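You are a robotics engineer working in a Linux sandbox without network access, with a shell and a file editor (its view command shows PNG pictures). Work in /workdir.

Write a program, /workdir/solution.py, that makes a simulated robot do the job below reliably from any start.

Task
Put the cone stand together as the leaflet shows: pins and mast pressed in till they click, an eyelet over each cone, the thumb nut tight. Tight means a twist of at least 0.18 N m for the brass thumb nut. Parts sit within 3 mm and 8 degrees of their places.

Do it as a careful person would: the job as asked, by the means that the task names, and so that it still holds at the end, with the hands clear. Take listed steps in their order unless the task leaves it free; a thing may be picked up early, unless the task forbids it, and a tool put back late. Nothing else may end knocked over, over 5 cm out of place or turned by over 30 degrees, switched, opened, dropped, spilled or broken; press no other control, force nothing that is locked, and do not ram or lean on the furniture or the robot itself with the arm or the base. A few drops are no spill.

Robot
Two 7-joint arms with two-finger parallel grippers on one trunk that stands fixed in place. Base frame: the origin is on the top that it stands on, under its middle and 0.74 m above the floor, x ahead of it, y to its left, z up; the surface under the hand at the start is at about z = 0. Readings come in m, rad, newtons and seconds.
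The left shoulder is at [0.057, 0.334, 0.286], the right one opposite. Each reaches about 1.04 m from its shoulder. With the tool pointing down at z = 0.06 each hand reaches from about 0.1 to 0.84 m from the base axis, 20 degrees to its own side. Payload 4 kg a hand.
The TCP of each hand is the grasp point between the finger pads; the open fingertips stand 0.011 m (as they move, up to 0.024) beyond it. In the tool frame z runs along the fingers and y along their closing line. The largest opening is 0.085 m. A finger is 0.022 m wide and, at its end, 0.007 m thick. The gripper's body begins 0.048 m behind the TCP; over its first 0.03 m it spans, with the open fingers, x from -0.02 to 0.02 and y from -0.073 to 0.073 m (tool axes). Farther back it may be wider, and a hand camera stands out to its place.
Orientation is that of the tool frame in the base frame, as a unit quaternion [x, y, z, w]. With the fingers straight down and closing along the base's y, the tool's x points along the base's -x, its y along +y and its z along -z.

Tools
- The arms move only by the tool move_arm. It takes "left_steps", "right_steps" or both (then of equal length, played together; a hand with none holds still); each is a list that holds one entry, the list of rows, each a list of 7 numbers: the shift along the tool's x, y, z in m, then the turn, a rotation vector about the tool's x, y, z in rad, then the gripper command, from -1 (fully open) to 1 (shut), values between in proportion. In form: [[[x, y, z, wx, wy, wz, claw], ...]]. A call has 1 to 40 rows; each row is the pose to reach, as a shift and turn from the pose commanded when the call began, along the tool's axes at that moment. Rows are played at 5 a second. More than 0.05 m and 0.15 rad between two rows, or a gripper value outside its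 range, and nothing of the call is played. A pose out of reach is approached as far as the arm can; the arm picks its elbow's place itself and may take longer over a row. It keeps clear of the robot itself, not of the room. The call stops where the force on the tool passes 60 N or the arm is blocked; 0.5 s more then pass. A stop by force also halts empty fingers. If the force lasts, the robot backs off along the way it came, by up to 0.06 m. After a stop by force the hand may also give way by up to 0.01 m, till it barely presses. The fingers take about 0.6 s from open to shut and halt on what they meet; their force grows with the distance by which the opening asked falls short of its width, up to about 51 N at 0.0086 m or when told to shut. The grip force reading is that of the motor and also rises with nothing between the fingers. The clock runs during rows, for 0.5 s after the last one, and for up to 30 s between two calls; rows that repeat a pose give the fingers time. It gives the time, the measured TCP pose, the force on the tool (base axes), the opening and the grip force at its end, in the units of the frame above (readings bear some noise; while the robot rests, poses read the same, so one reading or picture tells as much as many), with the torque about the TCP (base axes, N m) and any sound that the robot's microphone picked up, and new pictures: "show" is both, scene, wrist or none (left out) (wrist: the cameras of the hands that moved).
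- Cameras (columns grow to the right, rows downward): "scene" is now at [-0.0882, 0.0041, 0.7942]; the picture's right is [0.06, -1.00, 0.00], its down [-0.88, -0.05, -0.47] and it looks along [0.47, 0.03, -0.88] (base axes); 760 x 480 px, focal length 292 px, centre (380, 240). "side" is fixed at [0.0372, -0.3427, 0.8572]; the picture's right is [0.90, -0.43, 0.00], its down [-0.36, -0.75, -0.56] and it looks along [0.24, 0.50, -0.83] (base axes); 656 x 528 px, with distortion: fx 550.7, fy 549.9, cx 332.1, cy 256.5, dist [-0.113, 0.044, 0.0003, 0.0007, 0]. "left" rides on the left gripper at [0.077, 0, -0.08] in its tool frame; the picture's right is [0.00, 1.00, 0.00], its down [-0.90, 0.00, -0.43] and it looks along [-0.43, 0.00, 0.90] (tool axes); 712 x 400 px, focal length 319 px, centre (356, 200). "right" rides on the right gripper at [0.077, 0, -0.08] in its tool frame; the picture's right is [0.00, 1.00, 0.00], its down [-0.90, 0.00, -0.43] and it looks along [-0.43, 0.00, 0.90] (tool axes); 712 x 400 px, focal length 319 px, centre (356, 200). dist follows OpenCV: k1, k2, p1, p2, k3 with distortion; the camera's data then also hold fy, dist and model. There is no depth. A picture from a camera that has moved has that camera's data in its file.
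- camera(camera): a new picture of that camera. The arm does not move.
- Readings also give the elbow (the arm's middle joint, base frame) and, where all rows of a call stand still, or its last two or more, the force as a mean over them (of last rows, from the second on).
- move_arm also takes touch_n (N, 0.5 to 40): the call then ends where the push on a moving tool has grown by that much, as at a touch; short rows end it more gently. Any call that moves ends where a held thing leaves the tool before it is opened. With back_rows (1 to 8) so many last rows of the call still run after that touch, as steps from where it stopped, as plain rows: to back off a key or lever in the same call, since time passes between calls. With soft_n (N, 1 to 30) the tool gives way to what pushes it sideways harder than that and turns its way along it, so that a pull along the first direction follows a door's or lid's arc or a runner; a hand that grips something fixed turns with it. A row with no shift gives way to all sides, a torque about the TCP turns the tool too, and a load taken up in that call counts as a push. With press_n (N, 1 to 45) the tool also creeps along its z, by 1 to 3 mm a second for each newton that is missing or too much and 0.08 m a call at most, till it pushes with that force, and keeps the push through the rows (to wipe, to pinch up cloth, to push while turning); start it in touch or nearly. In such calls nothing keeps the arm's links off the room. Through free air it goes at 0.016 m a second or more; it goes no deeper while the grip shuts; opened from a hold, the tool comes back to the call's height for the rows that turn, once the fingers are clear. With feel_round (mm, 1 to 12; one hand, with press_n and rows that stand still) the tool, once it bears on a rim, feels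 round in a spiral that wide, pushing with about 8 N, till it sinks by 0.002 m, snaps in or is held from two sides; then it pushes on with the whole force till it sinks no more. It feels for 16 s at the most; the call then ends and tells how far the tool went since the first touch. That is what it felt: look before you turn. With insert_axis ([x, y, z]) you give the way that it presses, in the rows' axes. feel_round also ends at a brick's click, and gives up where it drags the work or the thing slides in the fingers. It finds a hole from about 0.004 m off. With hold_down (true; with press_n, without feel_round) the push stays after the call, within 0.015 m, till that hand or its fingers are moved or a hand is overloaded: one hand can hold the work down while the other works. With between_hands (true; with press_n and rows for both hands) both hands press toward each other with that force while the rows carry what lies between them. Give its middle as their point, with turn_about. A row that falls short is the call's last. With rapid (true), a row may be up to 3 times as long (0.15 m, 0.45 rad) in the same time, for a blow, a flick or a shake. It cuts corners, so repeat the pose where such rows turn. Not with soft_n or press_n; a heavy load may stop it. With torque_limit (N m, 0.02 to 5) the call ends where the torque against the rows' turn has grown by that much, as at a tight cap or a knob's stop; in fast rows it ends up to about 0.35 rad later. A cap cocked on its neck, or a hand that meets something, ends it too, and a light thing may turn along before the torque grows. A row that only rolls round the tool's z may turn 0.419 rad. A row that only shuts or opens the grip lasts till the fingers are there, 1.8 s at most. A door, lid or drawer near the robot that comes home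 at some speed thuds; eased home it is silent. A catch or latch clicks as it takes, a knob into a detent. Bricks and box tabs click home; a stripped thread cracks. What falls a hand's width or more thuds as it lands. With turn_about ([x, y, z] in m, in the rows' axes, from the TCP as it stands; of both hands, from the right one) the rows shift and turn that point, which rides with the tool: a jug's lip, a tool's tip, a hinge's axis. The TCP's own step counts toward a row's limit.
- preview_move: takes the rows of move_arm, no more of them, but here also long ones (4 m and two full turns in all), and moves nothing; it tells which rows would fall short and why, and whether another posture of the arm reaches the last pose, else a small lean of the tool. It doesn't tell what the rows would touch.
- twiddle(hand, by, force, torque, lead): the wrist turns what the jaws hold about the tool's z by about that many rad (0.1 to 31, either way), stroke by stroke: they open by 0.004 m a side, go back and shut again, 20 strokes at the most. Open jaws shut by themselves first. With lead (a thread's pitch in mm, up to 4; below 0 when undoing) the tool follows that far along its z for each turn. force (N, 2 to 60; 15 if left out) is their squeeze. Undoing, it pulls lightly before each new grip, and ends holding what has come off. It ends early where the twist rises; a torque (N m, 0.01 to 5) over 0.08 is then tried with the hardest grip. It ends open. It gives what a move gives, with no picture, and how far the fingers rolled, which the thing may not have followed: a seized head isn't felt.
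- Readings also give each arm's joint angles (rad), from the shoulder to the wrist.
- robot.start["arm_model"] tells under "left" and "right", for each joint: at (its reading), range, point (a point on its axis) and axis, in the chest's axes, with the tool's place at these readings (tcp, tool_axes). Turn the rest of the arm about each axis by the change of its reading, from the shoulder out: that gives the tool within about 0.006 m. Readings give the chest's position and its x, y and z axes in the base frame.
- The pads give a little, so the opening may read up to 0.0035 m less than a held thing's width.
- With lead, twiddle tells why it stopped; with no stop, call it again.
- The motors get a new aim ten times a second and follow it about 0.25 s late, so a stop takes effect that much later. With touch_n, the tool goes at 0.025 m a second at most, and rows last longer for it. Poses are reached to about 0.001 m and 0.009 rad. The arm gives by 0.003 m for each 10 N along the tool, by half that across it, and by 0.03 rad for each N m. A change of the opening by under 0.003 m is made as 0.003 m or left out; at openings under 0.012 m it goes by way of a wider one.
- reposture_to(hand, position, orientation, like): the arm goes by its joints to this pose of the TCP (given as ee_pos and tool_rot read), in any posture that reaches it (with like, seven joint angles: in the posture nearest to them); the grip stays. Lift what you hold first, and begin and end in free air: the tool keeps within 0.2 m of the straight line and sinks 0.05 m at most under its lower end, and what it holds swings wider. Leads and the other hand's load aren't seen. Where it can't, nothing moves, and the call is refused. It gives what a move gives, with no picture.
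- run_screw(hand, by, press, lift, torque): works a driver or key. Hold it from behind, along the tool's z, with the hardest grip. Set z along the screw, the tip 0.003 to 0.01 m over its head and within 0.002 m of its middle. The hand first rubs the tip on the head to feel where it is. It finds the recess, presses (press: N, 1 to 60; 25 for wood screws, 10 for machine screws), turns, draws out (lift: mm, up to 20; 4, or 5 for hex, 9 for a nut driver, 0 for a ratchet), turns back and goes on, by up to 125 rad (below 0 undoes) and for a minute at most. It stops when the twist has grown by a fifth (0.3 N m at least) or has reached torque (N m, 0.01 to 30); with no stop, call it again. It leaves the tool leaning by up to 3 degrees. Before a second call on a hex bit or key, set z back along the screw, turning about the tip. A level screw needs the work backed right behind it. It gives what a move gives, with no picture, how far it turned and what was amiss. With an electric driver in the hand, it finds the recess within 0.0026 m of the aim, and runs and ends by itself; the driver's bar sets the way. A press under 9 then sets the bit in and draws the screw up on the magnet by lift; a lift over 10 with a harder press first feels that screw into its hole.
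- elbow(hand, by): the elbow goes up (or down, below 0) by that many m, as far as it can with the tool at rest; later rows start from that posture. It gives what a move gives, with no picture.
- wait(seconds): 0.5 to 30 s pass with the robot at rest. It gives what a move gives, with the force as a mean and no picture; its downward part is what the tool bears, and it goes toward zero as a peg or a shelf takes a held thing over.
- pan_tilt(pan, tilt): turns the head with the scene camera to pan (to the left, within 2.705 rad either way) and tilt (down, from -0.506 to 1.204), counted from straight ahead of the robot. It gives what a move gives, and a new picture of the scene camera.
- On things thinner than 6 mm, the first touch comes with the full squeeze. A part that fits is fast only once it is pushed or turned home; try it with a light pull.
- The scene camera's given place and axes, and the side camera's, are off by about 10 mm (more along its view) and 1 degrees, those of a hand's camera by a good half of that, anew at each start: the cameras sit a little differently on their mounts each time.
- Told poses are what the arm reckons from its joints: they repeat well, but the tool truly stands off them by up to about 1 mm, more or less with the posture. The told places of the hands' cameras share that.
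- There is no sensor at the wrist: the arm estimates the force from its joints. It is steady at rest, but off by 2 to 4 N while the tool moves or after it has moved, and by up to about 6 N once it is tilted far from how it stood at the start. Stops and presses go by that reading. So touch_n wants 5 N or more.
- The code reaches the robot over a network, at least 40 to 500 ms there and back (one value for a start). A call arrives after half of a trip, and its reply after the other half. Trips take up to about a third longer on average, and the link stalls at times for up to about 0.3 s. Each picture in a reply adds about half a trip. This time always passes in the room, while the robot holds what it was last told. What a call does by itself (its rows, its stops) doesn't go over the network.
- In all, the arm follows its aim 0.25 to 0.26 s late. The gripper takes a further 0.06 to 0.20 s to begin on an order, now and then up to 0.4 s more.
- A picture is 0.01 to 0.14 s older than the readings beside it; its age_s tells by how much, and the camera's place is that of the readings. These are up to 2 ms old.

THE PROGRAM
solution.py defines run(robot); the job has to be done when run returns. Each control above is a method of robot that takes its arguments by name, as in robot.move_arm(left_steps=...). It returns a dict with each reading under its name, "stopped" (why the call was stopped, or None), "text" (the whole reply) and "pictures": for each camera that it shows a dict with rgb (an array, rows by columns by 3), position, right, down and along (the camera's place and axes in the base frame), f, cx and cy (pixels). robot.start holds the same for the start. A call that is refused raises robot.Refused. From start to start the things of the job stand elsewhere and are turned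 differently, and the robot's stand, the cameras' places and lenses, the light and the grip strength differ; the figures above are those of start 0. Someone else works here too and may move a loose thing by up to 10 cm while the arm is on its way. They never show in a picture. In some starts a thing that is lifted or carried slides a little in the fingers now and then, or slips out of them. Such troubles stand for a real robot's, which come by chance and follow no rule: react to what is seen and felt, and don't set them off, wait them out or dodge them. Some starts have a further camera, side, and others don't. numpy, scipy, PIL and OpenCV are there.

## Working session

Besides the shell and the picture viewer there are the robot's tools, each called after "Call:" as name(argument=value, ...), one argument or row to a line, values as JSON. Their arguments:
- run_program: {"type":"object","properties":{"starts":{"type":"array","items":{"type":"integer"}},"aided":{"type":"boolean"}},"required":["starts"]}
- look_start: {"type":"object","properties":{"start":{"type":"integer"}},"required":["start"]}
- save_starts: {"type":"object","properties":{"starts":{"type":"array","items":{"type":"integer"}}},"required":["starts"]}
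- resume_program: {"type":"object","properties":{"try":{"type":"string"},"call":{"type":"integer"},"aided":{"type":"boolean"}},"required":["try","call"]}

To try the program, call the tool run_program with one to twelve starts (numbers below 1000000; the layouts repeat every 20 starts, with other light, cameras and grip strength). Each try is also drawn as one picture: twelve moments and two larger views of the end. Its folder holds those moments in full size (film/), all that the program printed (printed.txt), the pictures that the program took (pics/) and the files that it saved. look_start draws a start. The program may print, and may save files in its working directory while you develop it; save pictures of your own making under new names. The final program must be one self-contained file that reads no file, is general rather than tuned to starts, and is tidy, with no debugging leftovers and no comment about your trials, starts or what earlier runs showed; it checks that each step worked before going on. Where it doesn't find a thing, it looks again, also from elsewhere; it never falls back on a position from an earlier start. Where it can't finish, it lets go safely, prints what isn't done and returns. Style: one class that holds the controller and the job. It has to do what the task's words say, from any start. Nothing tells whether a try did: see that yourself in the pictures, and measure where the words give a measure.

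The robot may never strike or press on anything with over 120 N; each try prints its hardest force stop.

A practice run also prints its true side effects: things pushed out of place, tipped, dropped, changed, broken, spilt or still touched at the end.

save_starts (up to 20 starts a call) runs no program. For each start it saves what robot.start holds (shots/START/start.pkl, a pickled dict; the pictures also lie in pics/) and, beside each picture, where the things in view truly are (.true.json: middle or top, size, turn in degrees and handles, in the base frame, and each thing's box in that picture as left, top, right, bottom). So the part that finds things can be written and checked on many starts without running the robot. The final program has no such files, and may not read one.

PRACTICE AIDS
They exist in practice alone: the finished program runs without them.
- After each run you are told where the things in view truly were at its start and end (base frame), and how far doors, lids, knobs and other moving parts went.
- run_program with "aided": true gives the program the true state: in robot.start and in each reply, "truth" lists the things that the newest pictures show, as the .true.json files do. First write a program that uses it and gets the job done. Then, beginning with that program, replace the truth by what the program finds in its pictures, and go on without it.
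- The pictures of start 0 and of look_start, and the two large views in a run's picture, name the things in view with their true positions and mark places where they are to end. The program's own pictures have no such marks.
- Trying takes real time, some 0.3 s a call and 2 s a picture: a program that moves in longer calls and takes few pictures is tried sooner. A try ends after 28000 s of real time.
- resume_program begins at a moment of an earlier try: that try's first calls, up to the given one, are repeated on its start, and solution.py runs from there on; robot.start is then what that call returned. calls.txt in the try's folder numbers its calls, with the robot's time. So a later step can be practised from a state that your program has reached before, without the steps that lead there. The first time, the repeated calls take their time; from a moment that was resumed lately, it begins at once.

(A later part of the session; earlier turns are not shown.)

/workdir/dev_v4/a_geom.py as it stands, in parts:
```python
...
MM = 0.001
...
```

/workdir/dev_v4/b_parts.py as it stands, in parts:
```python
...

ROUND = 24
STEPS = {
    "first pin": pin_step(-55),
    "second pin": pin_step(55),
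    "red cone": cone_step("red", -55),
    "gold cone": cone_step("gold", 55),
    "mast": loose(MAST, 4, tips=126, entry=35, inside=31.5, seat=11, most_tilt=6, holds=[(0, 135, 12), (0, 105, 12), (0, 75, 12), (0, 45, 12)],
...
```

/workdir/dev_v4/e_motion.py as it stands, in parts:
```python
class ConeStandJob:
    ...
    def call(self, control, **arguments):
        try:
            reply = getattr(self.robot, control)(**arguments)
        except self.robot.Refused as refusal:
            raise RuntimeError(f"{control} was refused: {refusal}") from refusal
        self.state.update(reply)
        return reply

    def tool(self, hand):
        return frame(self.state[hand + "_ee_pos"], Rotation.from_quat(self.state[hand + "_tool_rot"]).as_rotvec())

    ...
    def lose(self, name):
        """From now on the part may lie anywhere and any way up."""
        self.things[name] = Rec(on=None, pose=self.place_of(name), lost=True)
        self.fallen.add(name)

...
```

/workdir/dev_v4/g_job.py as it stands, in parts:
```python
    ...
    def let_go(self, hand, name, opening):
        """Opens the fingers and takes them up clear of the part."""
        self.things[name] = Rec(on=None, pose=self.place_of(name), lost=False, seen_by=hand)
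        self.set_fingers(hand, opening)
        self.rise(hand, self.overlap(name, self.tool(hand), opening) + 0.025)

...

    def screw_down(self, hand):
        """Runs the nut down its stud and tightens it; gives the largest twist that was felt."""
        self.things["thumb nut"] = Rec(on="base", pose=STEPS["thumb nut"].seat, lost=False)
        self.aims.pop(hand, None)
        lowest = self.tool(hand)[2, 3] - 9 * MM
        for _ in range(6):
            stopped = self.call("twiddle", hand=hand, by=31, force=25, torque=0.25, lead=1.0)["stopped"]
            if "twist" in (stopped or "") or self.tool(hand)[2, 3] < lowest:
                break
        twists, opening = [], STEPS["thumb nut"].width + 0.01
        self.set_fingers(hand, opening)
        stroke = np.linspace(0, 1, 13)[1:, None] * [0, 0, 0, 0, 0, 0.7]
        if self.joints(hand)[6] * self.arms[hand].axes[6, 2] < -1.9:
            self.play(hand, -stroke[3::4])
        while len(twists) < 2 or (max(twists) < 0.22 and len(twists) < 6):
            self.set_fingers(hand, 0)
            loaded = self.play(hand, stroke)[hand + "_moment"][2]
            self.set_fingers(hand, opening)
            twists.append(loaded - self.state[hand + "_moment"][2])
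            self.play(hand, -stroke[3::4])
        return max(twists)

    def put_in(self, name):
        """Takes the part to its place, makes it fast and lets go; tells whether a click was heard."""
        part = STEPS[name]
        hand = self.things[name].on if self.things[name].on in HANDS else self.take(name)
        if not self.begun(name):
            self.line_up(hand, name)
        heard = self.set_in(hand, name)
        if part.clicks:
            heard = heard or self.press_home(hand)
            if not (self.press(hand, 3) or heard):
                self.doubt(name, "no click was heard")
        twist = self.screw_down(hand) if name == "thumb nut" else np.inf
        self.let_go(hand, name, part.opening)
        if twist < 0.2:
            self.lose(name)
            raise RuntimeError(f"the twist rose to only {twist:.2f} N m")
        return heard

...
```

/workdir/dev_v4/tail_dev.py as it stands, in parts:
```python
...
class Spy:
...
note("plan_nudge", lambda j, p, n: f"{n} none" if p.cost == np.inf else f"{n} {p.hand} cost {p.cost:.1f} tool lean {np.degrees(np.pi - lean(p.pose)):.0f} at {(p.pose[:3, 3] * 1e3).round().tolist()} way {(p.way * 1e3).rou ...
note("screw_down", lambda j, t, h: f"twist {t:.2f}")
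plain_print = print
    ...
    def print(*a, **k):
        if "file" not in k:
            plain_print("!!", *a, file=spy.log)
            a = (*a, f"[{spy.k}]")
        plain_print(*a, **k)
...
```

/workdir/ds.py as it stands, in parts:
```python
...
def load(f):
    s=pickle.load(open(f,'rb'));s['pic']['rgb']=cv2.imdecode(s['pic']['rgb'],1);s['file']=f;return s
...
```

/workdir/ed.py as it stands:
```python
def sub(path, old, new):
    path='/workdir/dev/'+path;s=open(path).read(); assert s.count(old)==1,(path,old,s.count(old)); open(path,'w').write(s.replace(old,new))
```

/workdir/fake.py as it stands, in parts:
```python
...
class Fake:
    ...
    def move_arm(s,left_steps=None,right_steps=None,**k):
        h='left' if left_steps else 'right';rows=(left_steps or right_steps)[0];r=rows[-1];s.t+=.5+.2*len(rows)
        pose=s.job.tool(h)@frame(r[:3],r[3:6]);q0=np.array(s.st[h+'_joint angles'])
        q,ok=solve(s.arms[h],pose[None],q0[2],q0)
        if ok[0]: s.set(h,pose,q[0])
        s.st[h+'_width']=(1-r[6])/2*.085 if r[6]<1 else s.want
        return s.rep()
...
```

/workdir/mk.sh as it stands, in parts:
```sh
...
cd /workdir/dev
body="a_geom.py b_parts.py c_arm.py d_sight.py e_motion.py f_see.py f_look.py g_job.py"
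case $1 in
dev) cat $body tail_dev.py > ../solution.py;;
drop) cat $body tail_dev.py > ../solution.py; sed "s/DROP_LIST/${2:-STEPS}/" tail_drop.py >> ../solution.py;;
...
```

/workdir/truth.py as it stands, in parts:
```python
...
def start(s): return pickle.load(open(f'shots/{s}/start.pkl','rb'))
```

```bash
cd /workdir && head -34 runs/024_start80/printed.txt | cut -c1-250; grep -n "screw_down" -B3 runs/023_start80/log.txt | head -3 | cut -c1-200; python3 - <<'E'
import pickle
st=pickle.load(open('/workdir/runs/023_start80/start.pkl','rb'))
for h in ('left','right'): print(st['arm_model'][h]['range'],st['arm_model'][h]['axis'][6])
E
```

```text
time: 539.3
left_ee_pos: [0.2394, 0.0185, 0.22]
left_tool_rot: [0.827, 0.563, 0.004, 0.001]
left_contact_force: [-0.1, 0.2, -0.7]
left_mean force: [-0.22, 0.33, -0.79]
left_moment: [-0.13, -0.13, 0.11]
left_width: 0.0377
left_grasp_force: 0.0
left_joint angles: [0.143, 0.878, -1.686, 1.881, 0.883, 1.464, 3.061]
left_elbow: [0.3781, 0.297, 0.5602]
right_ee_pos: [0.21, -0.37, 0.4199]
right_tool_rot: [-0.502, 0.865, 0.0, 0.001]
right_contact_force: [1.7, 0.4, 1.0]
right_mean force: [1.8, 0.43, 0.95]
right_moment: [-0.13, 0.18, -0.14]
right_width: 0.0341
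right_grasp_force: 0.2
right_joint angles: [-0.29, -0.377, -0.009, 1.78, -0.005, 1.738, -1.81]
right_elbow: [-0.0899, -0.2909, 0.6771]
chest position: [-0.0002, -0.0001, 0.2859]
chest axes: [[1.0, 0.0, 0.0], [0.0, 1.0, 0.0], [0.0, 0.0, 1.0]]
head pan, tilt: [-0.237, 1.164]
fingers rolled: 13.09
strokes: 5
tw tool 68.5 z 0.22 Mz 0.11 Fz -0.7 g 0.0 j7 3.061 base -131.0 bar -132.0 nut 3.0 0.2 
open tool 68.5 z 0.2199 Mz 0.12 Fz -0.7 g 0.0 j7 3.061 base -131.0 bar -132.0 nut 3.0 0.2 
wait tool 68.5 z 0.2199 Mz 0.11 Fz -0.8 g 0.1 j7 3.061 base -131.0 bar -132.0 nut 3.0 0.2 
wait tool 68.5 z 0.2199 Mz 0.11 Fz -0.8 g 0.0 j7 3.061 base -131.0 bar -132.0 nut 3.0 0.2 
wait tool 68.5 z 0.2199 Mz 0.11 Fz -0.7 g 0.0 j7 3.061 base -131.0 bar -132.0 nut 3.0 0.2 
wait tool 68.5 z 0.2199 Mz 0.11 Fz -0.8 g 0.1 j7 3.061 base -131.0 bar -132.0 nut 3.0 0.2 
back tool 103.1 z 0.2201 Mz 0.02 Fz -0.6 g 0.0 j7 2.599 base -131.0 bar -132.0 nut 3.0 0.2 
free tool 100.7 z 0.2201 Mz 0.16 Fz -0.3 g 0.0 j7 2.63 base -131.0 bar -132.0 nut 3.0 0.2 
free tool 98.4 z 0.22 Mz -0.03 Fz -1.1 g 0.1 j7 2.663 base -131.0 bar -132.0 nut 3.0 0.2 
shut tool 98.4 z 0.2201 Mz -0.03 Fz 0.4 g 43.3 j7 2.663 base -131.0 bar -131.0 nut 3.0 0.2 
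220-191 t 395 cpu 0.2 line_up/lower move_arm l {'touch_n': 10} [0.2381, 0.0185, 0.2336] w 0.0252 F [0.8, 1.2, -1.1]  
221-192 t 397 cpu 0.0 set_in/sink/press move_arm l {'press_n': 7} [0.2384, 0.0178, 0.2253] w 0.0252 F [0.3, 0.5, 5.5]  
222-193 t 399 cpu 0.0 set_in/sink/press move_arm l {'press_n': 7} [0.2384, 0.0177, 0.2252] w 0.0252 F [0.7, 1.1, 5.7]  
[[-3.05433, 3.05433], [-2.19911, 2.19911], [-3.05433, 3.05433], [0.03491, 2.53073], [-3.05433, 3.05433], [-2.04204, 2.04204], [-3.05433, 3.05433]] [-0.0006, 0.0014, -1.0]
[[-3.05433, 3.05433], [-2.19911, 2.19911], [-3.05433, 3.05433], [0.03491, 2.53073], [-3.05433, 3.05433], [-2.04204, 2.04204], [-3.05433, 3.05433]] [0.0006, -0.0013, 1.0]
```

```bash
cd /workdir && cat > solution.py <<'E'
import numpy as np
from scipy.spatial.transform import Rotation
H="left"
def run(robot):
    def tell(tag,r):
        t={k:[x for x in r.get("truth") or [] if k in x["name"]] for k in ("stand base","thumb nut","guide bar")}
        y=lambda k:[v for kk,v in t[k][0].items() if "yaw" in kk or "turn" in kk][0] if t[k] else None
        R=Rotation.from_quat(r[H+"_tool_rot"]).as_matrix()
        print(tag,f"T {np.degrees(np.arctan2(R[1,0],R[0,0])):.1f} z {r[H+'_ee_pos'][2]} M {r[H+'_moment'][2]} F {r[H+'_contact_force'][2]} j7 {r[H+'_joint angles'][6]} base {y('stand base')} bar {y('guide bar')} nut {y('thumb nut')}",r["stopped"] or "",r.get("fingers rolled",""),r.get("strokes",""))
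    def move(rows,claw,**k):
        return robot.move_arm(**{H+"_steps":[[[0,0,0,0,0,float(a),claw] for a in rows]]},**k)
    OPEN=1-2*.035/.085
    tell("open",move([0,0],OPEN,show="wrist"))
    r=robot.twiddle(hand=H,by=31,force=25,torque=0.06,lead=1.0);tell("tw",r)
    tell("open",move([0,0],OPEN,show="wrist"))
    back=max(r[H+"_joint angles"][6]+.3,0)
    tell("back",move(-np.linspace(0,back,12),OPEN,show="wrist"))
    tell("free",move([.02,.04,.04],OPEN))
    tell("shut",move([0,0],1,show="wrist"))
    for i in range(30): tell("step",move([.035,.07,.07],1,show="wrist"))
    tell("open",move([0,0],OPEN,show="wrist"))
    tell("back",move(-np.linspace(0,2,12),OPEN,show="wrist"))
    for i in range(10):
        tell("shut",move([0,0],1))
        tell("turn",move([.05,.1,.15,.2,.2],1))
        tell("open",move([0,0],OPEN,show="wrist"))
E
```

```text
(no output)
```

Call:
resume_program(
  try="023_start80",
  call=195,
  aided=true,
)

```text
start 80: the program ran to its end; ended at 663 s after 68 calls; force stops 0; side effects: none; picture: runs/025_start80/film.png
truly, at the start (base frame, m): cone stand base middle [0.24, 0.018, 0.018], turned -131.0 degrees; red thread cone middle [0.245, 0.226, 0.033], turned -58.0 degrees; gold thread cone middle [0.421, -0.011, 0.033], turned 49.0 degrees; thread guide bar middle [0.203, -0.183, 0.005], turned -88.0 degrees; spool pin middle [0.334, 0.151, 0.057], turned 66.0 degrees; spool pin middle [0.384, 0.128, 0.057], turned 66.0 degrees; square mast middle [0.434, 0.106, 0.101], turned -114.0 degrees; brass thumb nut middle [0.317, -0.04, 0.009], turned -104.0 degrees; cone stand leaflet middle [0.467, -0.156, 0.133], turned -135.0 degrees; parts block middle [0.384, 0.128, 0.016], turned -24.0 degrees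; red small triangle patch middle [0.571, 0.414, 0.01], turned -135.0 degrees; yellow large triangle patch middle [0.665, 0.395, 0.01], turned -138.0 degrees; blue large triangle patch middle [0.704, 0.314, 0.01], turned -133.0 degrees; red small triangle patch middle [0.631, 0.474, 0.01], turned -135.0 degrees; blue large triangle patch middle [0.775, 0.272, 0.01], turned -133.0 degrees
truly, at the end (base frame, m): cone stand base middle [0.239, 0.018, 0.018], turned -131.0 degrees; red thread cone middle [0.203, -0.023, 0.059], turned -129.0 degrees; gold thread cone middle [0.276, 0.059, 0.059], turned 124.0 degrees; thread guide bar middle [0.239, 0.018, 0.186], turned -133.0 degrees; spool pin middle [0.203, -0.023, 0.048], turned 48.0 degrees; square mast middle [0.239, 0.018, 0.104], turned -132.0 degrees; brass thumb nut middle [0.239, 0.018, 0.199], turned -29.0 degrees; parts block middle [0.384, 0.128, 0.016], turned -24.0 degrees; cone stand leaflet middle [0.467, -0.156, 0.133], turned -135.0 degrees
.1 z 0.2198 M -0.01 F -0.8 j7 0.407 base -131.0 bar -133.0 nut -25.0   
shut T -92.1 z 0.2199 M 0.01 F -1.7 j7 0.407 base -131.0 bar -133.0 nut -25.0   
turn T -103.2 z 0.2199 M 0.32 F -0.8 j7 0.593 base -131.0 bar -133.0 nut -25.0   
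open T -103.6 z 0.2199 M 0.05 F -2.8 j7 0.602 base -131.0 bar -133.0 nut -25.0   
shut T -103.6 z 0.22 M 0.06 F -2.1 j7 0.602 base -131.0 bar -133.0 nut -25.0   
turn T -114.7 z 0.22 M 0.27 F -0.3 j7 0.777 base -131.0 bar -133.0 nut -26.0   
open T -115.2 z 0.2199 M 0.08 F -0.4 j7 0.785 base -131.0 bar -133.0 nut -26.0   
shut T -115.2 z 0.2199 M 0.08 F -0.1 j7 0.785 base -131.0 bar -133.0 nut -26.0   
turn T -126.1 z 0.2199 M 0.22 F 0.4 j7 0.958 base -131.0 bar -133.0 nut -26.0   
open T -126.6 z 0.2199 M 0.02 F -0.1 j7 0.976 base -131.0 bar -133.0 nut -26.0   
shut T -126.8 z 0.22 M -0.02 F 0.4 j7 0.977 base -131.0 bar -133.0 nut -26.0   
turn T -137.5 z 0.22 M 0.21 F -0.3 j7 1.148 base -131.0 bar -133.0 nut -26.0   
open T -138.1 z 0.2199 M 0.01 F -0.2 j7 1.157 base -131.0 bar -133.0 nut -26.0   
shut T -138.1 z 0.22 M 0.02 F 0.0 j7 1.157 base -131.0 bar -133.0 nut -26.0   
turn T -148.8 z 0.2199 M 0.21 F 1.0 j7 1.33 base -131.0 bar -133.0 nut -27.0   
open T -149.4 z 0.2199 M 0.01 F -0.7 j7 1.339 base -131.0 bar -133.0 nut -27.0   
shut T -149.3 z 0.2199 M 0.05 F 0.0 j7 1.337 base -131.0 bar -133.0 nut -27.0   
turn T -160.5 z 0.2199 M 0.16 F 0.0 j7 1.532 base -131.0 bar -133.0 nut -27.0   
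open T -161.1 z 0.2196 M -0.03 F 1.3 j7 1.538 base -131.0 bar -133.0 nut -27.0   
shut T -161.1 z 0.2197 M -0.04 F 1.1 j7 1.538 base -131.0 bar -133.0 nut -27.0   
turn T -172.0 z 0.2197 M 0.33 F 0.3 j7 1.716 base -131.0 bar -133.0 nut -28.0   
open T -172.5 z 0.2196 M 0.15 F 0.1 j7 1.724 base -131.0 bar -133.0 nut -28.0   
shut T -172.5 z 0.2196 M 0.12 F 0.1 j7 1.726 base -131.0 bar -133.0 nut -28.0   
turn T 176.4 z 0.2198 M 0.19 F -0.8 j7 1.89 base -131.0 bar -133.0 nut -28.0   
open T 175.9 z 0.2197 M 0.02 F -0.4 j7 1.897 base -131.0 bar -133.0 nut -28.0   
shut T 176.0 z 0.2198 M 0.04 F -0.2 j7 1.895 base -131.0 bar -133.0 nut -28.0   
turn T 165.1 z 0.2198 M 0.36 F -0.1 j7 2.065 base -131.0 bar -133.0 nut -28.0   
open T 164.6 z 0.2198 M 0.07 F 0.0 j7 2.075 base -131.0 bar -133.0 nut -29.0   
shut T 164.6 z 0.2198 M 0.07 F 0.4 j7 2.075 base -131.0 bar -133.0 nut -29.0   
turn T 153.6 z 0.2198 M 0.39 F 0.2 j7 2.244 base -131.0 bar -133.0 nut -29.0   
open T 153.1 z 0.2198 M 0.09 F -0.1 j7 2.251 base -131.0 bar -133.0 nut -29.0
```

```bash
cd /workdir && cat $(ls -d runs/025*)/printed.txt | cut -c1-170 | head -40
```

```text
open T 69.2 z 0.2206 M 0.05 F -0.3 j7 3.054 base -131.0 bar -131.0 nut 4.0   
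tw T 128.6 z 0.2199 M -0.03 F -0.2 j7 2.269 base -131.0 bar -131.0 nut 3.0 the twist at the wrist rose to the torque asked for 5.76 4
open T 128.6 z 0.2199 M -0.03 F -0.2 j7 2.269 base -131.0 bar -131.0 nut 3.0   
back T -84.2 z 0.2203 M -0.03 F -1.2 j7 0.291 base -131.0 bar -131.0 nut 3.0   
free T -86.4 z 0.2202 M -0.01 F -1.7 j7 0.325 base -131.0 bar -131.0 nut 3.0   
shut T -86.4 z 0.2203 M -0.01 F -1.2 j7 0.326 base -131.0 bar -131.0 nut 3.0   
step T -90.2 z 0.2203 M 0.17 F -0.4 j7 0.387 base -131.0 bar -131.0 nut -1.0   
step T -94.2 z 0.2203 M 0.16 F 0.1 j7 0.452 base -131.0 bar -131.0 nut -5.0   
step T -98.2 z 0.2203 M 0.3 F 0.1 j7 0.517 base -131.0 bar -132.0 nut -9.0   
step T -102.2 z 0.2203 M 0.37 F -0.2 j7 0.585 base -131.0 bar -132.0 nut -12.0   
step T -106.2 z 0.2203 M 0.3 F -1.6 j7 0.646 base -131.0 bar -132.0 nut -12.0   
step T -110.2 z 0.2203 M 0.26 F -1.4 j7 0.716 base -131.0 bar -132.0 nut -12.0   
step T -114.0 z 0.2203 M 0.24 F -0.4 j7 0.777 base -131.0 bar -132.0 nut -13.0   
step T -118.1 z 0.2203 M 0.28 F -0.3 j7 0.848 base -131.0 bar -132.0 nut -13.0   
step T -122.2 z 0.2203 M 0.19 F -1.3 j7 0.906 base -131.0 bar -132.0 nut -14.0   
step T -126.3 z 0.2203 M 0.28 F 0.7 j7 0.974 base -131.0 bar -132.0 nut -14.0   
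step T -129.9 z 0.2202 M 0.27 F 0.1 j7 1.037 base -131.0 bar -132.0 nut -15.0   
step T -134.1 z 0.2202 M 0.38 F -0.3 j7 1.096 base -131.0 bar -132.0 nut -17.0   
step T -138.1 z 0.2202 M 0.3 F -0.5 j7 1.161 base -131.0 bar -132.0 nut -18.0   
step T -142.3 z 0.2202 M 0.27 F -0.4 j7 1.232 base -131.0 bar -132.0 nut -19.0   
step T -146.0 z 0.2202 M 0.43 F 0.2 j7 1.295 base -131.0 bar -132.0 nut -19.0   
step T -150.0 z 0.2202 M 0.4 F -0.1 j7 1.361 base -131.0 bar -132.0 nut -20.0   
step T -154.3 z 0.2201 M 0.24 F -0.1 j7 1.428 base -131.0 bar -132.0 nut -20.0   
step T -158.4 z 0.2201 M 0.2 F -0.4 j7 1.491 base -131.0 bar -132.0 nut -20.0   
step T -162.3 z 0.2201 M 0.22 F 0.3 j7 1.553 base -131.0 bar -132.0 nut -21.0   
step T -166.3 z 0.2202 M 0.27 F 0.4 j7 1.616 base -131.0 bar -132.0 nut -21.0   
step T -170.4 z 0.2202 M 0.23 F -1.0 j7 1.682 base -131.0 bar -132.0 nut -21.0   
step T -174.5 z 0.2202 M 0.2 F -1.1 j7 1.738 base -131.0 bar -132.0 nut -21.0   
step T -178.5 z 0.2202 M 0.33 F -1.8 j7 1.805 base -131.0 bar -133.0 nut -22.0   
step T 177.8 z 0.2202 M 0.27 F -3.2 j7 1.862 base -131.0 bar -133.0 nut -22.0   
step T 173.8 z 0.2202 M 0.38 F -1.0 j7 1.925 base -131.0 bar -133.0 nut -23.0   
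step T 169.7 z 0.2199 M 0.31 F -0.8 j7 1.988 base -131.0 bar -133.0 nut -23.0   
step T 165.7 z 0.2199 M 0.33 F -0.4 j7 2.051 base -131.0 bar -133.0 nut -23.0   
step T 161.8 z 0.2199 M 0.35 F 0.3 j7 2.107 base -131.0 bar -133.0 nut -24.0   
step T 157.7 z 0.2199 M 0.28 F 0.0 j7 2.171 base -131.0 bar -133.0 nut -24.0   
step T 153.8 z 0.2202 M 0.3 F -0.2 j7 2.231 base -131.0 bar -133.0 nut -25.0   
open T 153.2 z 0.2201 M 0.03 F -0.9 j7 2.238 base -131.0 bar -133.0 nut -25.0   
back T -92.1 z 0.2198 M -0.01 F -0.8 j7 0.407 base -131.0 bar -133.0 nut -25.0   
shut T -92.1 z 0.2199 M 0.01 F -1.7 j7 0.407 base -131.0 bar -133.0 nut -25.0   
turn T -103.2 z 0.2199 M 0.32 F -0.8 j7 0.593 base -131.0 bar -133.0 nut -25.0   
```

```bash
cd /workdir && cat > u3.py <<'E'
import glob,pickle,numpy as np,re
for r in sorted(glob.glob('runs/02[123]*')):
    g=[]
    for f in sorted(glob.glob(r+'/shot*.pkl'))[-8:]:
        s=pickle.load(open(f,'rb'));h=s['things']['thumb nut']['on']
        if h in('left','right'): g.append((h[0],s['state'][h+'_grasp_force']))
    print(r[5:],g[-1:],re.findall(r'twist (\S+)\n',open(r+'/log.txt').read()),end=' | ')
E
python3 u3.py; cat > solution.py <<'E'
import numpy as np
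from scipy.spatial.transform import Rotation
def run(robot):
    H=min(("left","right"),key=lambda h:robot.start[h+"_ee_pos"][2])
    S=1 if H=="left" else -1
    def tell(tag,r):
        t={k:[x for x in r.get("truth") or [] if k in x["name"]] for k in ("stand base","thumb nut","guide bar")}
        y=lambda k:[v for kk,v in t[k][0].items() if "yaw" in kk or "turn" in kk][0] if t[k] else None
        R=Rotation.from_quat(r[H+"_tool_rot"]).as_matrix()
        print(tag,f"T {np.degrees(np.arctan2(R[1,0],R[0,0])):.1f} z {r[H+'_ee_pos'][2]} M {r[H+'_moment'][2]} j7 {r[H+'_joint angles'][6]} base {y('stand base')} nut {y('thumb nut')}",r["stopped"] or "",r.get("fingers rolled",""),r.get("strokes",""))
        return r
    def move(rows,claw,**k):
        return robot.move_arm(**{H+"_steps":[[[0,0,0,0,0,float(a),claw] for a in rows]]},**k)
    OPEN=1-2*.037/.085
    tell("open",move([0,0],OPEN,show="wrist"))
    for by,t in ((31,.06),(1,.06),(1,.1),(1,.14),(1,.18),(1,.2),(1,.22),(1,.25),(1,.28),(1,.32),(1,.4),(1,.6),(1,.25)):
        tell(f"tw {t}",robot.twiddle(hand=H,by=by,force=25,torque=t,lead=1.0))
        tell("   ",move([0,0],OPEN,show="wrist"))
E
```

```text
021_start41 [('r', 39.2)] ['0.24'] | 021_start43 [] [] | 021_start47 [('l', 37.6)] ['0.29'] | 021_start51 [('l', 37.4)] ['0.33'] | 021_start56 [('r', 40.2)] ['-0.01', '0.07', '0.38'] | 021_start58 [('l', 50.3)] ['0.34'] | 022_start64 [('l', 48.6)] ['0.31'] | 022_start66 [('r', 40.0)] ['0.31'] | 022_start67 [('r', 36.8)] ['0.33'] | 022_start68 [('l', 52.1)] ['0.26'] | 022_start71 [('l', 46.8)] ['0.37'] | 022_start73 [('l', 43.0)] ['0.36'] | 022_start75 [('l', 42.0)] ['0.29'] | 022_start79 [('r', 44.5)] ['0.29'] | 023_start80 [('l', 43.7)] ['0.31'] | 023_start81 [('r', 45.6)] ['0.24'] | 023_start82 [('l', 45.7)] ['0.25']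 | 023_start83 [('r', 41.1)] ['0.26'] | 023_start85 [('r', 37.2)] ['0.25'] | 023_start89 [('l', 47.9)] ['0.27'] | 023_start90 [('l', 49.5)] ['0.31'] | 023_start92 [('r', 39.5)] ['0.26'] | 023_start94 [('l', 51.9)] ['0.24'] | 023_start96 [('l', 46.4)] ['0.23'] | 023_start97 [('l', 39.8)] ['0.30'] | 023_start98 [('r', 48.6)] ['0.18', '0.24'] | 
```

Call:
resume_program(
  try="023_start80",
  call=195,
  aided=true,
)

```text
start 80: the program ran to its end; ended at 754 s after 27 calls; force stops 0; side effects: none; picture: runs/026_start80/film.png
truly, at the start (base frame, m): cone stand base middle [0.24, 0.018, 0.018], turned -131.0 degrees; red thread cone middle [0.245, 0.226, 0.033], turned -58.0 degrees; gold thread cone middle [0.421, -0.011, 0.033], turned 49.0 degrees; thread guide bar middle [0.203, -0.183, 0.005], turned -88.0 degrees; spool pin middle [0.334, 0.151, 0.057], turned 66.0 degrees; spool pin middle [0.384, 0.128, 0.057], turned 66.0 degrees; square mast middle [0.434, 0.106, 0.101], turned -114.0 degrees; brass thumb nut middle [0.317, -0.04, 0.009], turned -104.0 degrees; cone stand leaflet middle [0.467, -0.156, 0.133], turned -135.0 degrees; parts block middle [0.384, 0.128, 0.016], turned -24.0 degrees; red small triangle patch middle [0.571, 0.414, 0.01], turned -135.0 degrees; yellow large triangle patch middle [0.665, 0.395, 0.01], turned -138.0 degrees; blue large triangle patch middle [0.704, 0.314, 0.01], turned -133.0 degrees; red small triangle patch middle [0.631, 0.474, 0.01], turned -135.0 degrees; blue large triangle patch middle [0.775, 0.272, 0.01], turned -133.0 degrees
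truly, at the end (base frame, m): cone stand base middle [0.239, 0.019, 0.018], turned -132.0 degrees; red thread cone middle [0.202, -0.022, 0.059], turned -130.0 degrees; gold thread cone middle [0.276, 0.059, 0.059], turned 124.0 degrees; thread guide bar middle [0.239, 0.018, 0.186], turned -132.0 degrees; spool pin middle [0.276, 0.059, 0.048], turned 93.0 degrees; square mast middle [0.239, 0.019, 0.104], turned -132.0 degrees; brass thumb nut middle [0.239, 0.019, 0.199], turned -31.0 degrees; parts block middle [0.384, 0.128, 0.016], turned -24.0 degrees; cone stand leaflet middle [0.467, -0.156, 0.133], turned -135.0 degrees
open T 69.2 z 0.2206 M 0.06 j7 3.054 base -131.0 nut 4.0   
tw 0.06 T 128.6 z 0.2195 M -0.09 j7 2.267 base -131.0 nut 3.0 the twist at the wrist rose to the torque asked for 5.777 4
    T 128.6 z 0.2195 M -0.08 j7 2.267 base -131.0 nut 3.0   
tw 0.06 T 127.4 z 0.2195 M 0.1 j7 2.281 base -131.0 nut 1.0 the twist at the wrist rose to the torque asked for 0.017 2
    T 127.4 z 0.2195 M 0.1 j7 2.281 base -131.0 nut 1.0   
tw 0.1 T 127.2 z 0.2194 M -0.07 j7 2.283 base -131.0 nut 0.0 the twist at the wrist rose to the torque asked for 0.0 2
    T 127.2 z 0.2193 M -0.06 j7 2.283 base -131.0 nut 0.0   
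tw 0.14 T 123.9 z 0.2193 M 0.02 j7 2.327 base -131.0 nut -4.0 the twist at the wrist rose to the torque asked for 0.035 2
    T 123.9 z 0.2193 M 0.02 j7 2.327 base -131.0 nut -4.0   
tw 0.18 T 120.7 z 0.2193 M -0.1 j7 2.372 base -131.0 nut -6.0 the twist at the wrist rose to the torque asked for 0.035 2
    T 120.7 z 0.2193 M -0.1 j7 2.372 base -131.0 nut -6.0   
tw 0.2 T 117.8 z 0.2191 M 0.05 j7 2.412 base -131.0 nut -8.0 the twist at the wrist rose to the torque asked for 0.035 2
    T 117.8 z 0.2191 M 0.04 j7 2.412 base -131.0 nut -8.0   
tw 0.22 T 114.6 z 0.2188 M -0.04 j7 2.454 base -131.0 nut -10.0 the twist at the wrist rose to the torque asked for 0.035 2
    T 114.6 z 0.2188 M -0.03 j7 2.454 base -131.0 nut -10.0   
tw 0.25 T 111.1 z 0.2188 M 0.13 j7 2.503 base -131.0 nut -11.0 the twist at the wrist rose to the torque asked for 0.035 2
    T 111.1 z 0.2187 M 0.13 j7 2.503 base -131.0 nut -11.0   
tw 0.28 T 99.8 z 0.2184 M 0.04 j7 2.658 base -131.0 nut -12.0 the twist at the wrist rose to the torque asked for 0.017 2
    T 99.8 z 0.2184 M 0.04 j7 2.658 base -131.0 nut -12.0   
tw 0.32 T 92.1 z 0.2184 M -0.01 j7 2.768 base -131.0 nut -18.0 the twist at the wrist rose to the torque asked for 0.035 2
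    T 92.3 z 0.2183 M 0.0 j7 2.768 base -131.0 nut -18.0   
tw 0.4 T 74.7 z 0.2176 M 0.11 j7 3.025 base -132.0 nut -32.0  0.995 2
    T 74.7 z 0.2177 M 0.11 j7 3.025 base -132.0 nut -32.0   
tw 0.6 T 78.2 z 0.2175 M 0.14 j7 2.976 base -132.0 nut -34.0  0.995 1
    T 78.2 z 0.2175 M 0.13 j7 2.976 base -132.0 nut -34.0   
tw 0.25 T 127.8 z 0.2173 M 0.11 j7 2.307 base -132.0 nut -31.0 the twist at the wrist rose to the torque asked for 0.035 2
    T 127.8 z 0.2173 M 0.11 j7 2.307 base -132.0 nut -31.0
```

Call:
resume_program(
  try="023_start98",
  call=314,
  aided=true,
)

```text
start 98: the program ran to its end; ended at 1120 s after 27 calls; force stops 0; side effects: none; picture: runs/027_start98/film.png
truly, at the start (base frame, m): cone stand base middle [0.264, 0.065, 0.018], turned -97.0 degrees; red thread cone middle [0.392, 0.063, 0.033], turned -63.0 degrees; gold thread cone middle [0.44, -0.25, 0.033], turned 135.0 degrees; thread guide bar middle [0.157, -0.149, 0.005], turned -120.0 degrees; spool pin middle [0.198, 0.308, 0.057], turned 65.0 degrees; spool pin middle [0.248, 0.286, 0.057], turned 65.0 degrees; square mast middle [0.298, 0.263, 0.101], turned -115.0 degrees; brass thumb nut middle [0.122, 0.09, 0.009], turned -20.0 degrees; cone stand leaflet middle [0.539, 0.054, 0.133], turned -91.0 degrees; blue large triangle patch middle [0.456, 0.59, 0.01], turned -88.0 degrees; blue large triangle patch middle [0.376, 0.57, 0.01], turned -88.0 degrees; yellow large triangle patch middle [0.291, 0.6, 0.01], turned -93.0 degrees; yellow large triangle patch middle [0.375, 0.7, 0.01], turned -93.0 degrees; red small triangle patch middle [0.21, 0.547, 0.01], turned -90.0 degrees; parts block middle [0.248, 0.286, 0.016], turned -25.0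 degrees; red small triangle patch middle [0.295, 0.717, 0.01], turned -90.0 degrees
truly, at the end (base frame, m): cone stand base middle [0.268, 0.06, 0.018], turned -101.0 degrees; red thread cone middle [0.258, 0.006, 0.059], turned -156.0 degrees; gold thread cone middle [0.279, 0.114, 0.059], turned -90.0 degrees; thread guide bar middle [0.268, 0.06, 0.186], turned -101.0 degrees; spool pin middle [0.258, 0.006, 0.048], turned 113.0 degrees; spool pin middle [0.279, 0.114, 0.048], turned 115.0 degrees; square mast middle [0.268, 0.06, 0.104], turned -101.0 degrees; brass thumb nut middle [0.268, 0.06, 0.199], turned -119.0 degrees; cone stand leaflet middle [0.539, 0.054, 0.133], turned -91.0 degrees; parts block middle [0.248, 0.285, 0.016], turned -25.0 degrees; blue large triangle patch middle [0.376, 0.57, 0.01], turned -88.0 degrees; yellow large triangle patch middle [0.291, 0.6, 0.01], turned -93.0 degrees; blue large triangle patch middle [0.456, 0.59, 0.01], turned -88.0 degrees; yellow large triangle patch middle [0.375, 0.7, 0.01], turned -93.0 degrees; red small triangle patch middle [0.21, 0.547, 0.01], turned -90.0 degrees; red small triangle patch middle [0.295, 0.717, 0.01], turned -90.0 degrees
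open T -152.9 z 0.2207 M -0.07 j7 -3.061 base -101.0 nut -105.0   
tw 0.06 T -133.4 z 0.2178 M 0.16 j7 -3.061 base -101.0 nut -83.0  12.217 5
    T -133.3 z 0.2178 M 0.17 j7 -3.061 base -101.0 nut -83.0   
tw 0.06 T -81.1 z 0.2182 M 0.17 j7 -2.265 base -101.0 nut -93.0 the twist at the wrist rose to the torque asked for 0.017 2
    T -81.1 z 0.2182 M 0.18 j7 -2.265 base -101.0 nut -93.0   
tw 0.1 T -81.9 z 0.2182 M -0.1 j7 -2.281 base -101.0 nut -95.0 the twist at the wrist rose to the torque asked for 0.0 2
    T -81.9 z 0.2182 M -0.1 j7 -2.281 base -101.0 nut -95.0   
tw 0.14 T -85.3 z 0.218 M 0.01 j7 -2.334 base -101.0 nut -100.0 the twist at the wrist rose to the torque asked for 0.035 2
    T -85.3 z 0.218 M 0.02 j7 -2.334 base -101.0 nut -100.0   
tw 0.18 T -87.2 z 0.218 M 0.18 j7 -2.363 base -101.0 nut -103.0 the twist at the wrist rose to the torque asked for 0.017 2
    T -87.2 z 0.2179 M 0.18 j7 -2.363 base -101.0 nut -103.0   
tw 0.2 T -88.5 z 0.2177 M 0.04 j7 -2.381 base -101.0 nut -111.0 the twist at the wrist rose to the torque asked for 0.017 2
    T -88.5 z 0.2176 M 0.04 j7 -2.381 base -101.0 nut -111.0   
tw 0.22 T -90.5 z 0.2174 M -0.22 j7 -2.412 base -101.0 nut -114.0 the twist at the wrist rose to the torque asked for 0.035 2
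    T -90.5 z 0.2174 M -0.22 j7 -2.412 base -101.0 nut -114.0   
tw 0.25 T -92.4 z 0.2174 M -0.22 j7 -2.445 base -101.0 nut -115.0 the twist at the wrist rose to the torque asked for 0.035 2
    T -92.4 z 0.2174 M -0.21 j7 -2.445 base -101.0 nut -115.0   
tw 0.28 T -94.9 z 0.2174 M -0.02 j7 -2.484 base -101.0 nut -115.0 the twist at the wrist rose to the torque asked for 0.035 2
    T -94.9 z 0.2174 M 0.0 j7 -2.484 base -101.0 nut -115.0   
tw 0.32 T -98.3 z 0.2173 M 0.19 j7 -2.539 base -101.0 nut -116.0 the twist at the wrist rose to the torque asked for 0.035 2
    T -98.3 z 0.2173 M 0.2 j7 -2.539 base -101.0 nut -116.0   
tw 0.4 T -94.5 z 0.2173 M -0.16 j7 -2.416 base -101.0 nut -118.0  0.995 3
    T -94.5 z 0.2173 M -0.17 j7 -2.416 base -101.0 nut -118.0   
tw 0.6 T -90.5 z 0.2173 M -0.04 j7 -2.372 base -101.0 nut -119.0  0.995 2
    T -90.5 z 0.2173 M -0.04 j7 -2.372 base -101.0 nut -119.0   
tw 0.25 T -96.5 z 0.2173 M -0.01 j7 -2.459 base -101.0 nut -119.0 the twist at the wrist rose to the torque asked for 0.035 2
    T -96.5 z 0.2173 M 0.02 j7 -2.459 base -101.0 nut -119.0
```

```bash
cd /workdir && cat > solution.py <<'E'
import numpy as np
from scipy.spatial.transform import Rotation
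def run(robot):
    H=min(("left","right"),key=lambda h:robot.start[h+"_ee_pos"][2])
    def tell(tag,r):
        t={k:[x for x in r.get("truth") or [] if k in x["name"]] for k in ("stand base","thumb nut","guide bar")}
        y=lambda k:[v for kk,v in t[k][0].items() if "yaw" in kk or "turn" in kk][0] if t[k] else None
        print(tag,f"z {r[H+'_ee_pos'][2]} F {r[H+'_contact_force'][2]} j7 {r[H+'_joint angles'][6]} base {y('stand base')} nut {y('thumb nut')}",r["stopped"] or "")
        return r
    def move(rows,claw,**k):
        return robot.move_arm(**{H+"_steps":[[[0,0,0,0,0,float(a),claw] for a in rows]]},**k)
    OPEN=1-2*.035/.085
    tell("after twiddle",move([0,0],OPEN,show="wrist"))
    s=np.linspace(0,.7,13)[1:]
    for i in range(5):
        move([0,0],1); move(s,1)
        tell("stroke",move([0,0],OPEN,show="wrist"))
        tell("back",move(-s[3::4],OPEN,show="wrist"))
E
grep -h "twiddle" runs/01[5-9]*/log.txt runs/02[0-3]*/log.txt | grep -c "twist at"; for r in runs/01[5-9]* runs/02[0-3]*; do [ -f $r/log.txt ] && grep twiddle $r/log.txt | tail -1 | grep -v "twist at" | cut -c1-200; done; grep -h twiddle runs/0*/log.txt | grep -o "stopped: .*" | sort | uniq -c
```

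```text
29
      1 stopped: the grip shut on nothing
      5 stopped: the jaws are shut, and hold nothing
     59 stopped: the twist at the wrist rose to the torque asked for
```

Call:
resume_program(
  try="023_start98",
  call=315,
  aided=true,
)

```text
start 98: the program ran to its end; ended at 972 s after 21 calls; force stops 0; side effects: none; picture: runs/028_start98/film.png
truly, at the start (base frame, m): cone stand base middle [0.264, 0.065, 0.018], turned -97.0 degrees; red thread cone middle [0.392, 0.063, 0.033], turned -63.0 degrees; gold thread cone middle [0.44, -0.25, 0.033], turned 135.0 degrees; thread guide bar middle [0.157, -0.149, 0.005], turned -120.0 degrees; spool pin middle [0.198, 0.308, 0.057], turned 65.0 degrees; spool pin middle [0.248, 0.286, 0.057], turned 65.0 degrees; square mast middle [0.298, 0.263, 0.101], turned -115.0 degrees; brass thumb nut middle [0.122, 0.09, 0.009], turned -20.0 degrees; cone stand leaflet middle [0.539, 0.054, 0.133], turned -91.0 degrees; blue large triangle patch middle [0.456, 0.59, 0.01], turned -88.0 degrees; blue large triangle patch middle [0.376, 0.57, 0.01], turned -88.0 degrees; yellow large triangle patch middle [0.291, 0.6, 0.01], turned -93.0 degrees; yellow large triangle patch middle [0.375, 0.7, 0.01], turned -93.0 degrees; red small triangle patch middle [0.21, 0.547, 0.01], turned -90.0 degrees; parts block middle [0.248, 0.286, 0.016], turned -25.0 degrees; red small triangle patch middle [0.295, 0.717, 0.01], turned -90.0 degrees
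truly, at the end (base frame, m): cone stand base middle [0.268, 0.059, 0.018], turned -119.0 degrees; red thread cone middle [0.242, 0.011, 0.059], turned -174.0 degrees; gold thread cone middle [0.294, 0.107, 0.059], turned -107.0 degrees; thread guide bar middle [0.268, 0.059, 0.186], turned -119.0 degrees; spool pin middle [0.241, 0.011, 0.048], turned 95.0 degrees; square mast middle [0.268, 0.059, 0.104], turned -119.0 degrees; brass thumb nut middle [0.268, 0.059, 0.199], turned -137.0 degrees; cone stand leaflet middle [0.539, 0.054, 0.133], turned -91.0 degrees; parts block middle [0.248, 0.285, 0.016], turned -25.0 degrees; blue large triangle patch middle [0.376, 0.57, 0.01], turned -88.0 degrees; yellow large triangle patch middle [0.291, 0.6, 0.01], turned -93.0 degrees; blue large triangle patch middle [0.456, 0.59, 0.01], turned -88.0 degrees; yellow large triangle patch middle [0.375, 0.7, 0.01], turned -93.0 degrees; red small triangle patch middle [0.21, 0.547, 0.01], turned -90.0 degrees; red small triangle patch middle [0.295, 0.717, 0.01], turned -90.0 degrees; red small triangle patch middle [0.21, 0.632, 0.01], turned -90.0 degrees
after twiddle z 0.2186 F -0.1 j7 -3.067 base -101.0 nut -83.0 
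stroke z 0.2183 F 1.0 j7 -3.06 base -102.0 nut -105.0 
back z 0.2192 F 0.0 j7 -2.477 base -102.0 nut -105.0 
stroke z 0.2183 F 1.4 j7 -3.067 base -103.0 nut -117.0 
back z 0.2181 F 1.2 j7 -2.47 base -103.0 nut -117.0 
stroke z 0.2183 F 0.2 j7 -3.061 base -115.0 nut -130.0 
back z 0.2183 F -0.2 j7 -2.468 base -115.0 nut -130.0 
stroke z 0.2179 F 1.9 j7 -3.06 base -117.0 nut -133.0 
back z 0.2184 F 1.3 j7 -2.47 base -117.0 nut -133.0 
stroke z 0.2181 F -0.8 j7 -3.063 base -119.0 nut -137.0 
back z 0.2182 F 0.1 j7 -2.473 base -119.0 nut -137.0
```

Call:
resume_program(
  try="023_start80",
  call=196,
  aided=true,
)

```text
start 80: the program ran to its end; ended at 612 s after 21 calls; force stops 0; side effects: none; picture: runs/029_start80/film.png
truly, at the start (base frame, m): cone stand base middle [0.24, 0.018, 0.018], turned -131.0 degrees; red thread cone middle [0.245, 0.226, 0.033], turned -58.0 degrees; gold thread cone middle [0.421, -0.011, 0.033], turned 49.0 degrees; thread guide bar middle [0.203, -0.183, 0.005], turned -88.0 degrees; spool pin middle [0.334, 0.151, 0.057], turned 66.0 degrees; spool pin middle [0.384, 0.128, 0.057], turned 66.0 degrees; square mast middle [0.434, 0.106, 0.101], turned -114.0 degrees; brass thumb nut middle [0.317, -0.04, 0.009], turned -104.0 degrees; cone stand leaflet middle [0.467, -0.156, 0.133], turned -135.0 degrees; parts block middle [0.384, 0.128, 0.016], turned -24.0 degrees; red small triangle patch middle [0.571, 0.414, 0.01], turned -135.0 degrees; yellow large triangle patch middle [0.665, 0.395, 0.01], turned -138.0 degrees; blue large triangle patch middle [0.704, 0.314, 0.01], turned -133.0 degrees; red small triangle patch middle [0.631, 0.474, 0.01], turned -135.0 degrees; blue large triangle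 patch middle [0.775, 0.272, 0.01], turned -133.0 degrees
truly, at the end (base frame, m): cone stand base middle [0.24, 0.018, 0.018], turned -147.0 degrees; red thread cone middle [0.194, -0.012, 0.059], turned -144.0 degrees; gold thread cone middle [0.286, 0.048, 0.059], turned 109.0 degrees; thread guide bar middle [0.24, 0.018, 0.186], turned -148.0 degrees; spool pin middle [0.194, -0.011, 0.048], turned 33.0 degrees; square mast middle [0.24, 0.018, 0.104], turned -147.0 degrees; brass thumb nut middle [0.24, 0.018, 0.199], turned -41.0 degrees; parts block middle [0.384, 0.128, 0.016], turned -24.0 degrees; cone stand leaflet middle [0.467, -0.156, 0.133], turned -135.0 degrees
after twiddle z 0.219 F 0.5 j7 0.812 base -131.0 nut -14.0 
stroke z 0.2192 F -0.8 j7 1.401 base -133.0 nut -22.0 
back z 0.2188 F -1.6 j7 0.808 base -133.0 nut -22.0 
stroke z 0.2187 F -0.8 j7 1.41 base -140.0 nut -31.0 
back z 0.2188 F 0.3 j7 0.822 base -140.0 nut -31.0 
stroke z 0.219 F -0.4 j7 1.398 base -147.0 nut -38.0 
back z 0.2191 F -0.6 j7 0.817 base -147.0 nut -38.0 
stroke z 0.219 F 0.2 j7 1.412 base -147.0 nut -40.0 
back z 0.2188 F -1.2 j7 0.82 base -147.0 nut -40.0 
stroke z 0.2192 F -0.4 j7 1.417 base -147.0 nut -41.0 
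back z 0.2186 F 0.1 j7 0.826 base -147.0 nut -41.0
```

```bash
cd /workdir && python3 - <<'E'
from ed import sub
s=open('dev/g_job.py').read()
a=s.index('    def screw_down(self, hand):');b=s.index('    def put_in(self, name):')
s=s[:a]+'''    def twist(self, hand, by, torque):
        """Turns the nut by at most that much; tells whether the twist rose to the torque."""
        self.aims.pop(hand, None)
        return "twist" in (self.call("twiddle", hand=hand, by=by, force=25, torque=torque, lead=1.0)["stopped"] or "")

    def screw_down(self, hand):
        """Runs the nut down its stud; tells whether it came tight. A short last turn adds what the grip can give."""
        self.things["thumb nut"] = Rec(on="base", pose=STEPS["thumb nut"].seat, lost=False)
        lowest = self.tool(hand)[2, 3] - 9 * MM
        for _ in range(6):
            if self.twist(hand, 31, TIGHT):
                self.twist(hand, 0.3, 1.3 * TIGHT)
                return True
            if self.tool(hand)[2, 3] < lowest:
                break
        return False

'''+s[b:]
open('dev/g_job.py','w').write(s)
sub('g_job.py','''        twist = self.screw_down(hand) if name == "thumb nut" else np.inf
        self.let_go(hand, name, part.opening)
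        if twist < 0.2:
            self.lose(name)
            raise RuntimeError(f"the twist rose to only {twist:.2f} N m")
''','''        fast = name != "thumb nut" or self.screw_down(hand)
        self.let_go(hand, name, part.opening)
        if not fast:
            self.lose(name)
            raise RuntimeError("the thumb nut didn't come tight")
''')
sub('b_parts.py','''ROUND = 24
''','''ROUND = 24
# The twist in N m that the nut has to take: the task's 0.18 and a margin.
TIGHT = 0.23
''')
sub('tail_dev.py','''f"twist {t:.2f}")''','''f"tight {t}")''')
E
./mk.sh dev; grep -n "twiddle\|screw_down\|^!!" runs/021_start56/log.txt | cut -c1-260 | tail -40
```

```text
1872 ../solution.py
1003:828 t 2365 cpu 0.0 screw_down move_arm r  [0.3157, 0.0828, 0.2252] w 0.0 F [2.7, -1.6, -0.6]  
1004:829 t 2366 cpu 0.0 screw_down/set_fingers move_arm r  [0.3157, 0.0827, 0.2252] w 0.0349 F [2.5, -1.6, -0.6]  
1005:830 t 2368 cpu 0.0 screw_down move_arm r  [0.3162, 0.0829, 0.2258] w 0.0349 F [-1.6, -1.2, -2.8]  
1006:831 t 2369 cpu 0.0 screw_down/set_fingers move_arm r  [0.3159, 0.0829, 0.2255] w 0.0 F [-1.4, -1.3, -3.5]  
1007:832 t 2372 cpu 0.0 screw_down move_arm r  [0.3152, 0.083, 0.2253] w 0.0 F [-0.9, 0.5, -2.3]  
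1008:833 t 2373 cpu 0.0 screw_down/set_fingers move_arm r  [0.3157, 0.083, 0.2255] w 0.0349 F [-1.1, 0.4, -2.5]  
1009:834 t 2374 cpu 0.0 screw_down move_arm r  [0.3162, 0.0832, 0.2255] w 0.0349 F [0.7, 0.1, -2.8]  
1010:835 t 2376 cpu 0.0 screw_down/set_fingers move_arm r  [0.3161, 0.0832, 0.2254] w 0.0 F [0.7, 0.2, -2.8]  
1011:836 t 2379 cpu 0.0 screw_down move_arm r  [0.3159, 0.0832, 0.2258] w 0.0 F [-1.0, -1.6, -0.5]  
1012:837 t 2380 cpu 0.0 screw_down/set_fingers move_arm r  [0.3161, 0.083, 0.226] w 0.0349 F [-0.5, -0.1, -1.7]  
1013:838 t 2381 cpu 0.0 screw_down move_arm r  [0.3156, 0.0832, 0.2254] w 0.0349 F [-1.1, -1.6, -1.5]  
1014:839 t 2383 cpu 0.0 screw_down/set_fingers move_arm r  [0.3156, 0.0831, 0.2254] w 0.0 F [-1.2, -1.7, -1.4]  
1015:840 t 2386 cpu 0.0 screw_down move_arm r  [0.3159, 0.083, 0.2257] w 0.0 F [-2.1, -0.5, -2.0]  
1016:841 t 2387 cpu 0.0 screw_down/set_fingers move_arm r  [0.3159, 0.083, 0.2257] w 0.0349 F [-2.0, -0.6, -2.1]  
1017:842 t 2388 cpu 0.0 screw_down move_arm r  [0.316, 0.0828, 0.2255] w 0.0349 F [1.5, -0.8, -0.5]  
1018:843 t 2389 cpu 0.0 screw_down/set_fingers move_arm r  [0.316, 0.0828, 0.2255] w 0.0 F [1.3, -0.7, -0.5]  
1019:844 t 2392 cpu 0.0 screw_down move_arm r  [0.3161, 0.0826, 0.2257] w 0.0 F [-1.4, 0.0, -0.6]  
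1020:845 t 2394 cpu 0.0 screw_down/set_fingers move_arm r  [0.3161, 0.0825, 0.2257] w 0.0349 F [-1.2, -0.1, -0.6]  
1021:846 t 2395 cpu 0.0 screw_down move_arm r  [0.3163, 0.0825, 0.2256] w 0.0349 F [-0.4, 1.1, 0.6]  
1022:847 t 2396 cpu 0.0 screw_down/set_fingers move_arm r  [0.3159, 0.0826, 0.2254] w 0.0 F [-1.4, 0.4, -2.1]  
1023:848 t 2399 cpu 0.0 screw_down move_arm r  [0.3159, 0.0829, 0.2253] w 0.0 F [-0.7, -0.7, -1.6]  
1024:849 t 2401 cpu 0.0 screw_down/set_fingers move_arm r  [0.3156, 0.0829, 0.2253] w 0.0349 F [0.0, -0.6, -1.1]  
1025:850 t 2402 cpu 0.0 screw_down move_arm r  [0.3165, 0.0828, 0.2256] w 0.0349 F [-0.3, -0.7, -2.5]  
1026:## screw_down twist 0.07
1029:!! Thumb nut: the twist rose to only 0.07 N m.
1135:!! Thumb nut: the thumb nut slipped out of the fingers.
1205:999 t 2860 cpu 0.0 screw_down twiddle r  [0.3167, 0.0809, 0.2242] w 0.0379 F [-1.0, -2.9, -2.0]  fingers rolled: 16.406 | strokes: 6
1206:1000 t 2922 cpu 0.0 screw_down twiddle r  [0.3169, 0.0807, 0.2225] w 0.0379 F [-2.9, -1.5, -2.7]  fingers rolled: 12.566 | strokes: 5
1207:1001 t 2976 cpu 0.0 screw_down twiddle r  [0.3174, 0.0802, 0.2213] w 0.0379 F [-0.1, -2.5, -2.5]  fingers rolled: 8.762 | strokes: 5 | stopped: the twist at the wrist rose to the torque asked for
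1208:1002 t 2977 cpu 0.0 screw_down/set_fingers move_arm r  [0.3174, 0.0802, 0.2213] w 0.0349 F [-0.2, -2.4, -2.5]  
1209:1003 t 2978 cpu 0.0 screw_down/set_fingers move_arm r  [0.3174, 0.0802, 0.2213] w 0.0248 F [-0.3, -2.7, -2.3]  
1210:1004 t 2981 cpu 0.0 screw_down move_arm r  [0.317, 0.0803, 0.2214] w 0.0252 F [0.6, -0.5, -1.8]  
1211:1005 t 2982 cpu 0.0 screw_down/set_fingers move_arm r  [0.317, 0.0802, 0.2213] w 0.0356 F [0.4, -0.7, -1.4]  
1212:1006 t 2984 cpu 0.0 screw_down move_arm r  [0.317, 0.0812, 0.222] w 0.0356 F [-0.6, 1.1, -0.5]  
1213:1007 t 2985 cpu 0.0 screw_down/set_fingers move_arm r  [0.3174, 0.0802, 0.2211] w 0.0252 F [0.3, -0.9, -2.1]  
1214:1008 t 2988 cpu 0.0 screw_down move_arm r  [0.3169, 0.0806, 0.221] w 0.0252 F [0.3, -2.2, -1.5]  
1215:1009 t 2989 cpu 0.0 screw_down/set_fingers move_arm r  [0.3169, 0.0805, 0.2209] w 0.0356 F [0.4, -2.5, -2.4]  
1216:1010 t 2990 cpu 0.0 screw_down move_arm r  [0.3168, 0.0808, 0.2214] w 0.0356 F [0.2, 0.4, -1.1]  
1217:## screw_down twist 0.38
1223:!! The cone stand is put together.
```

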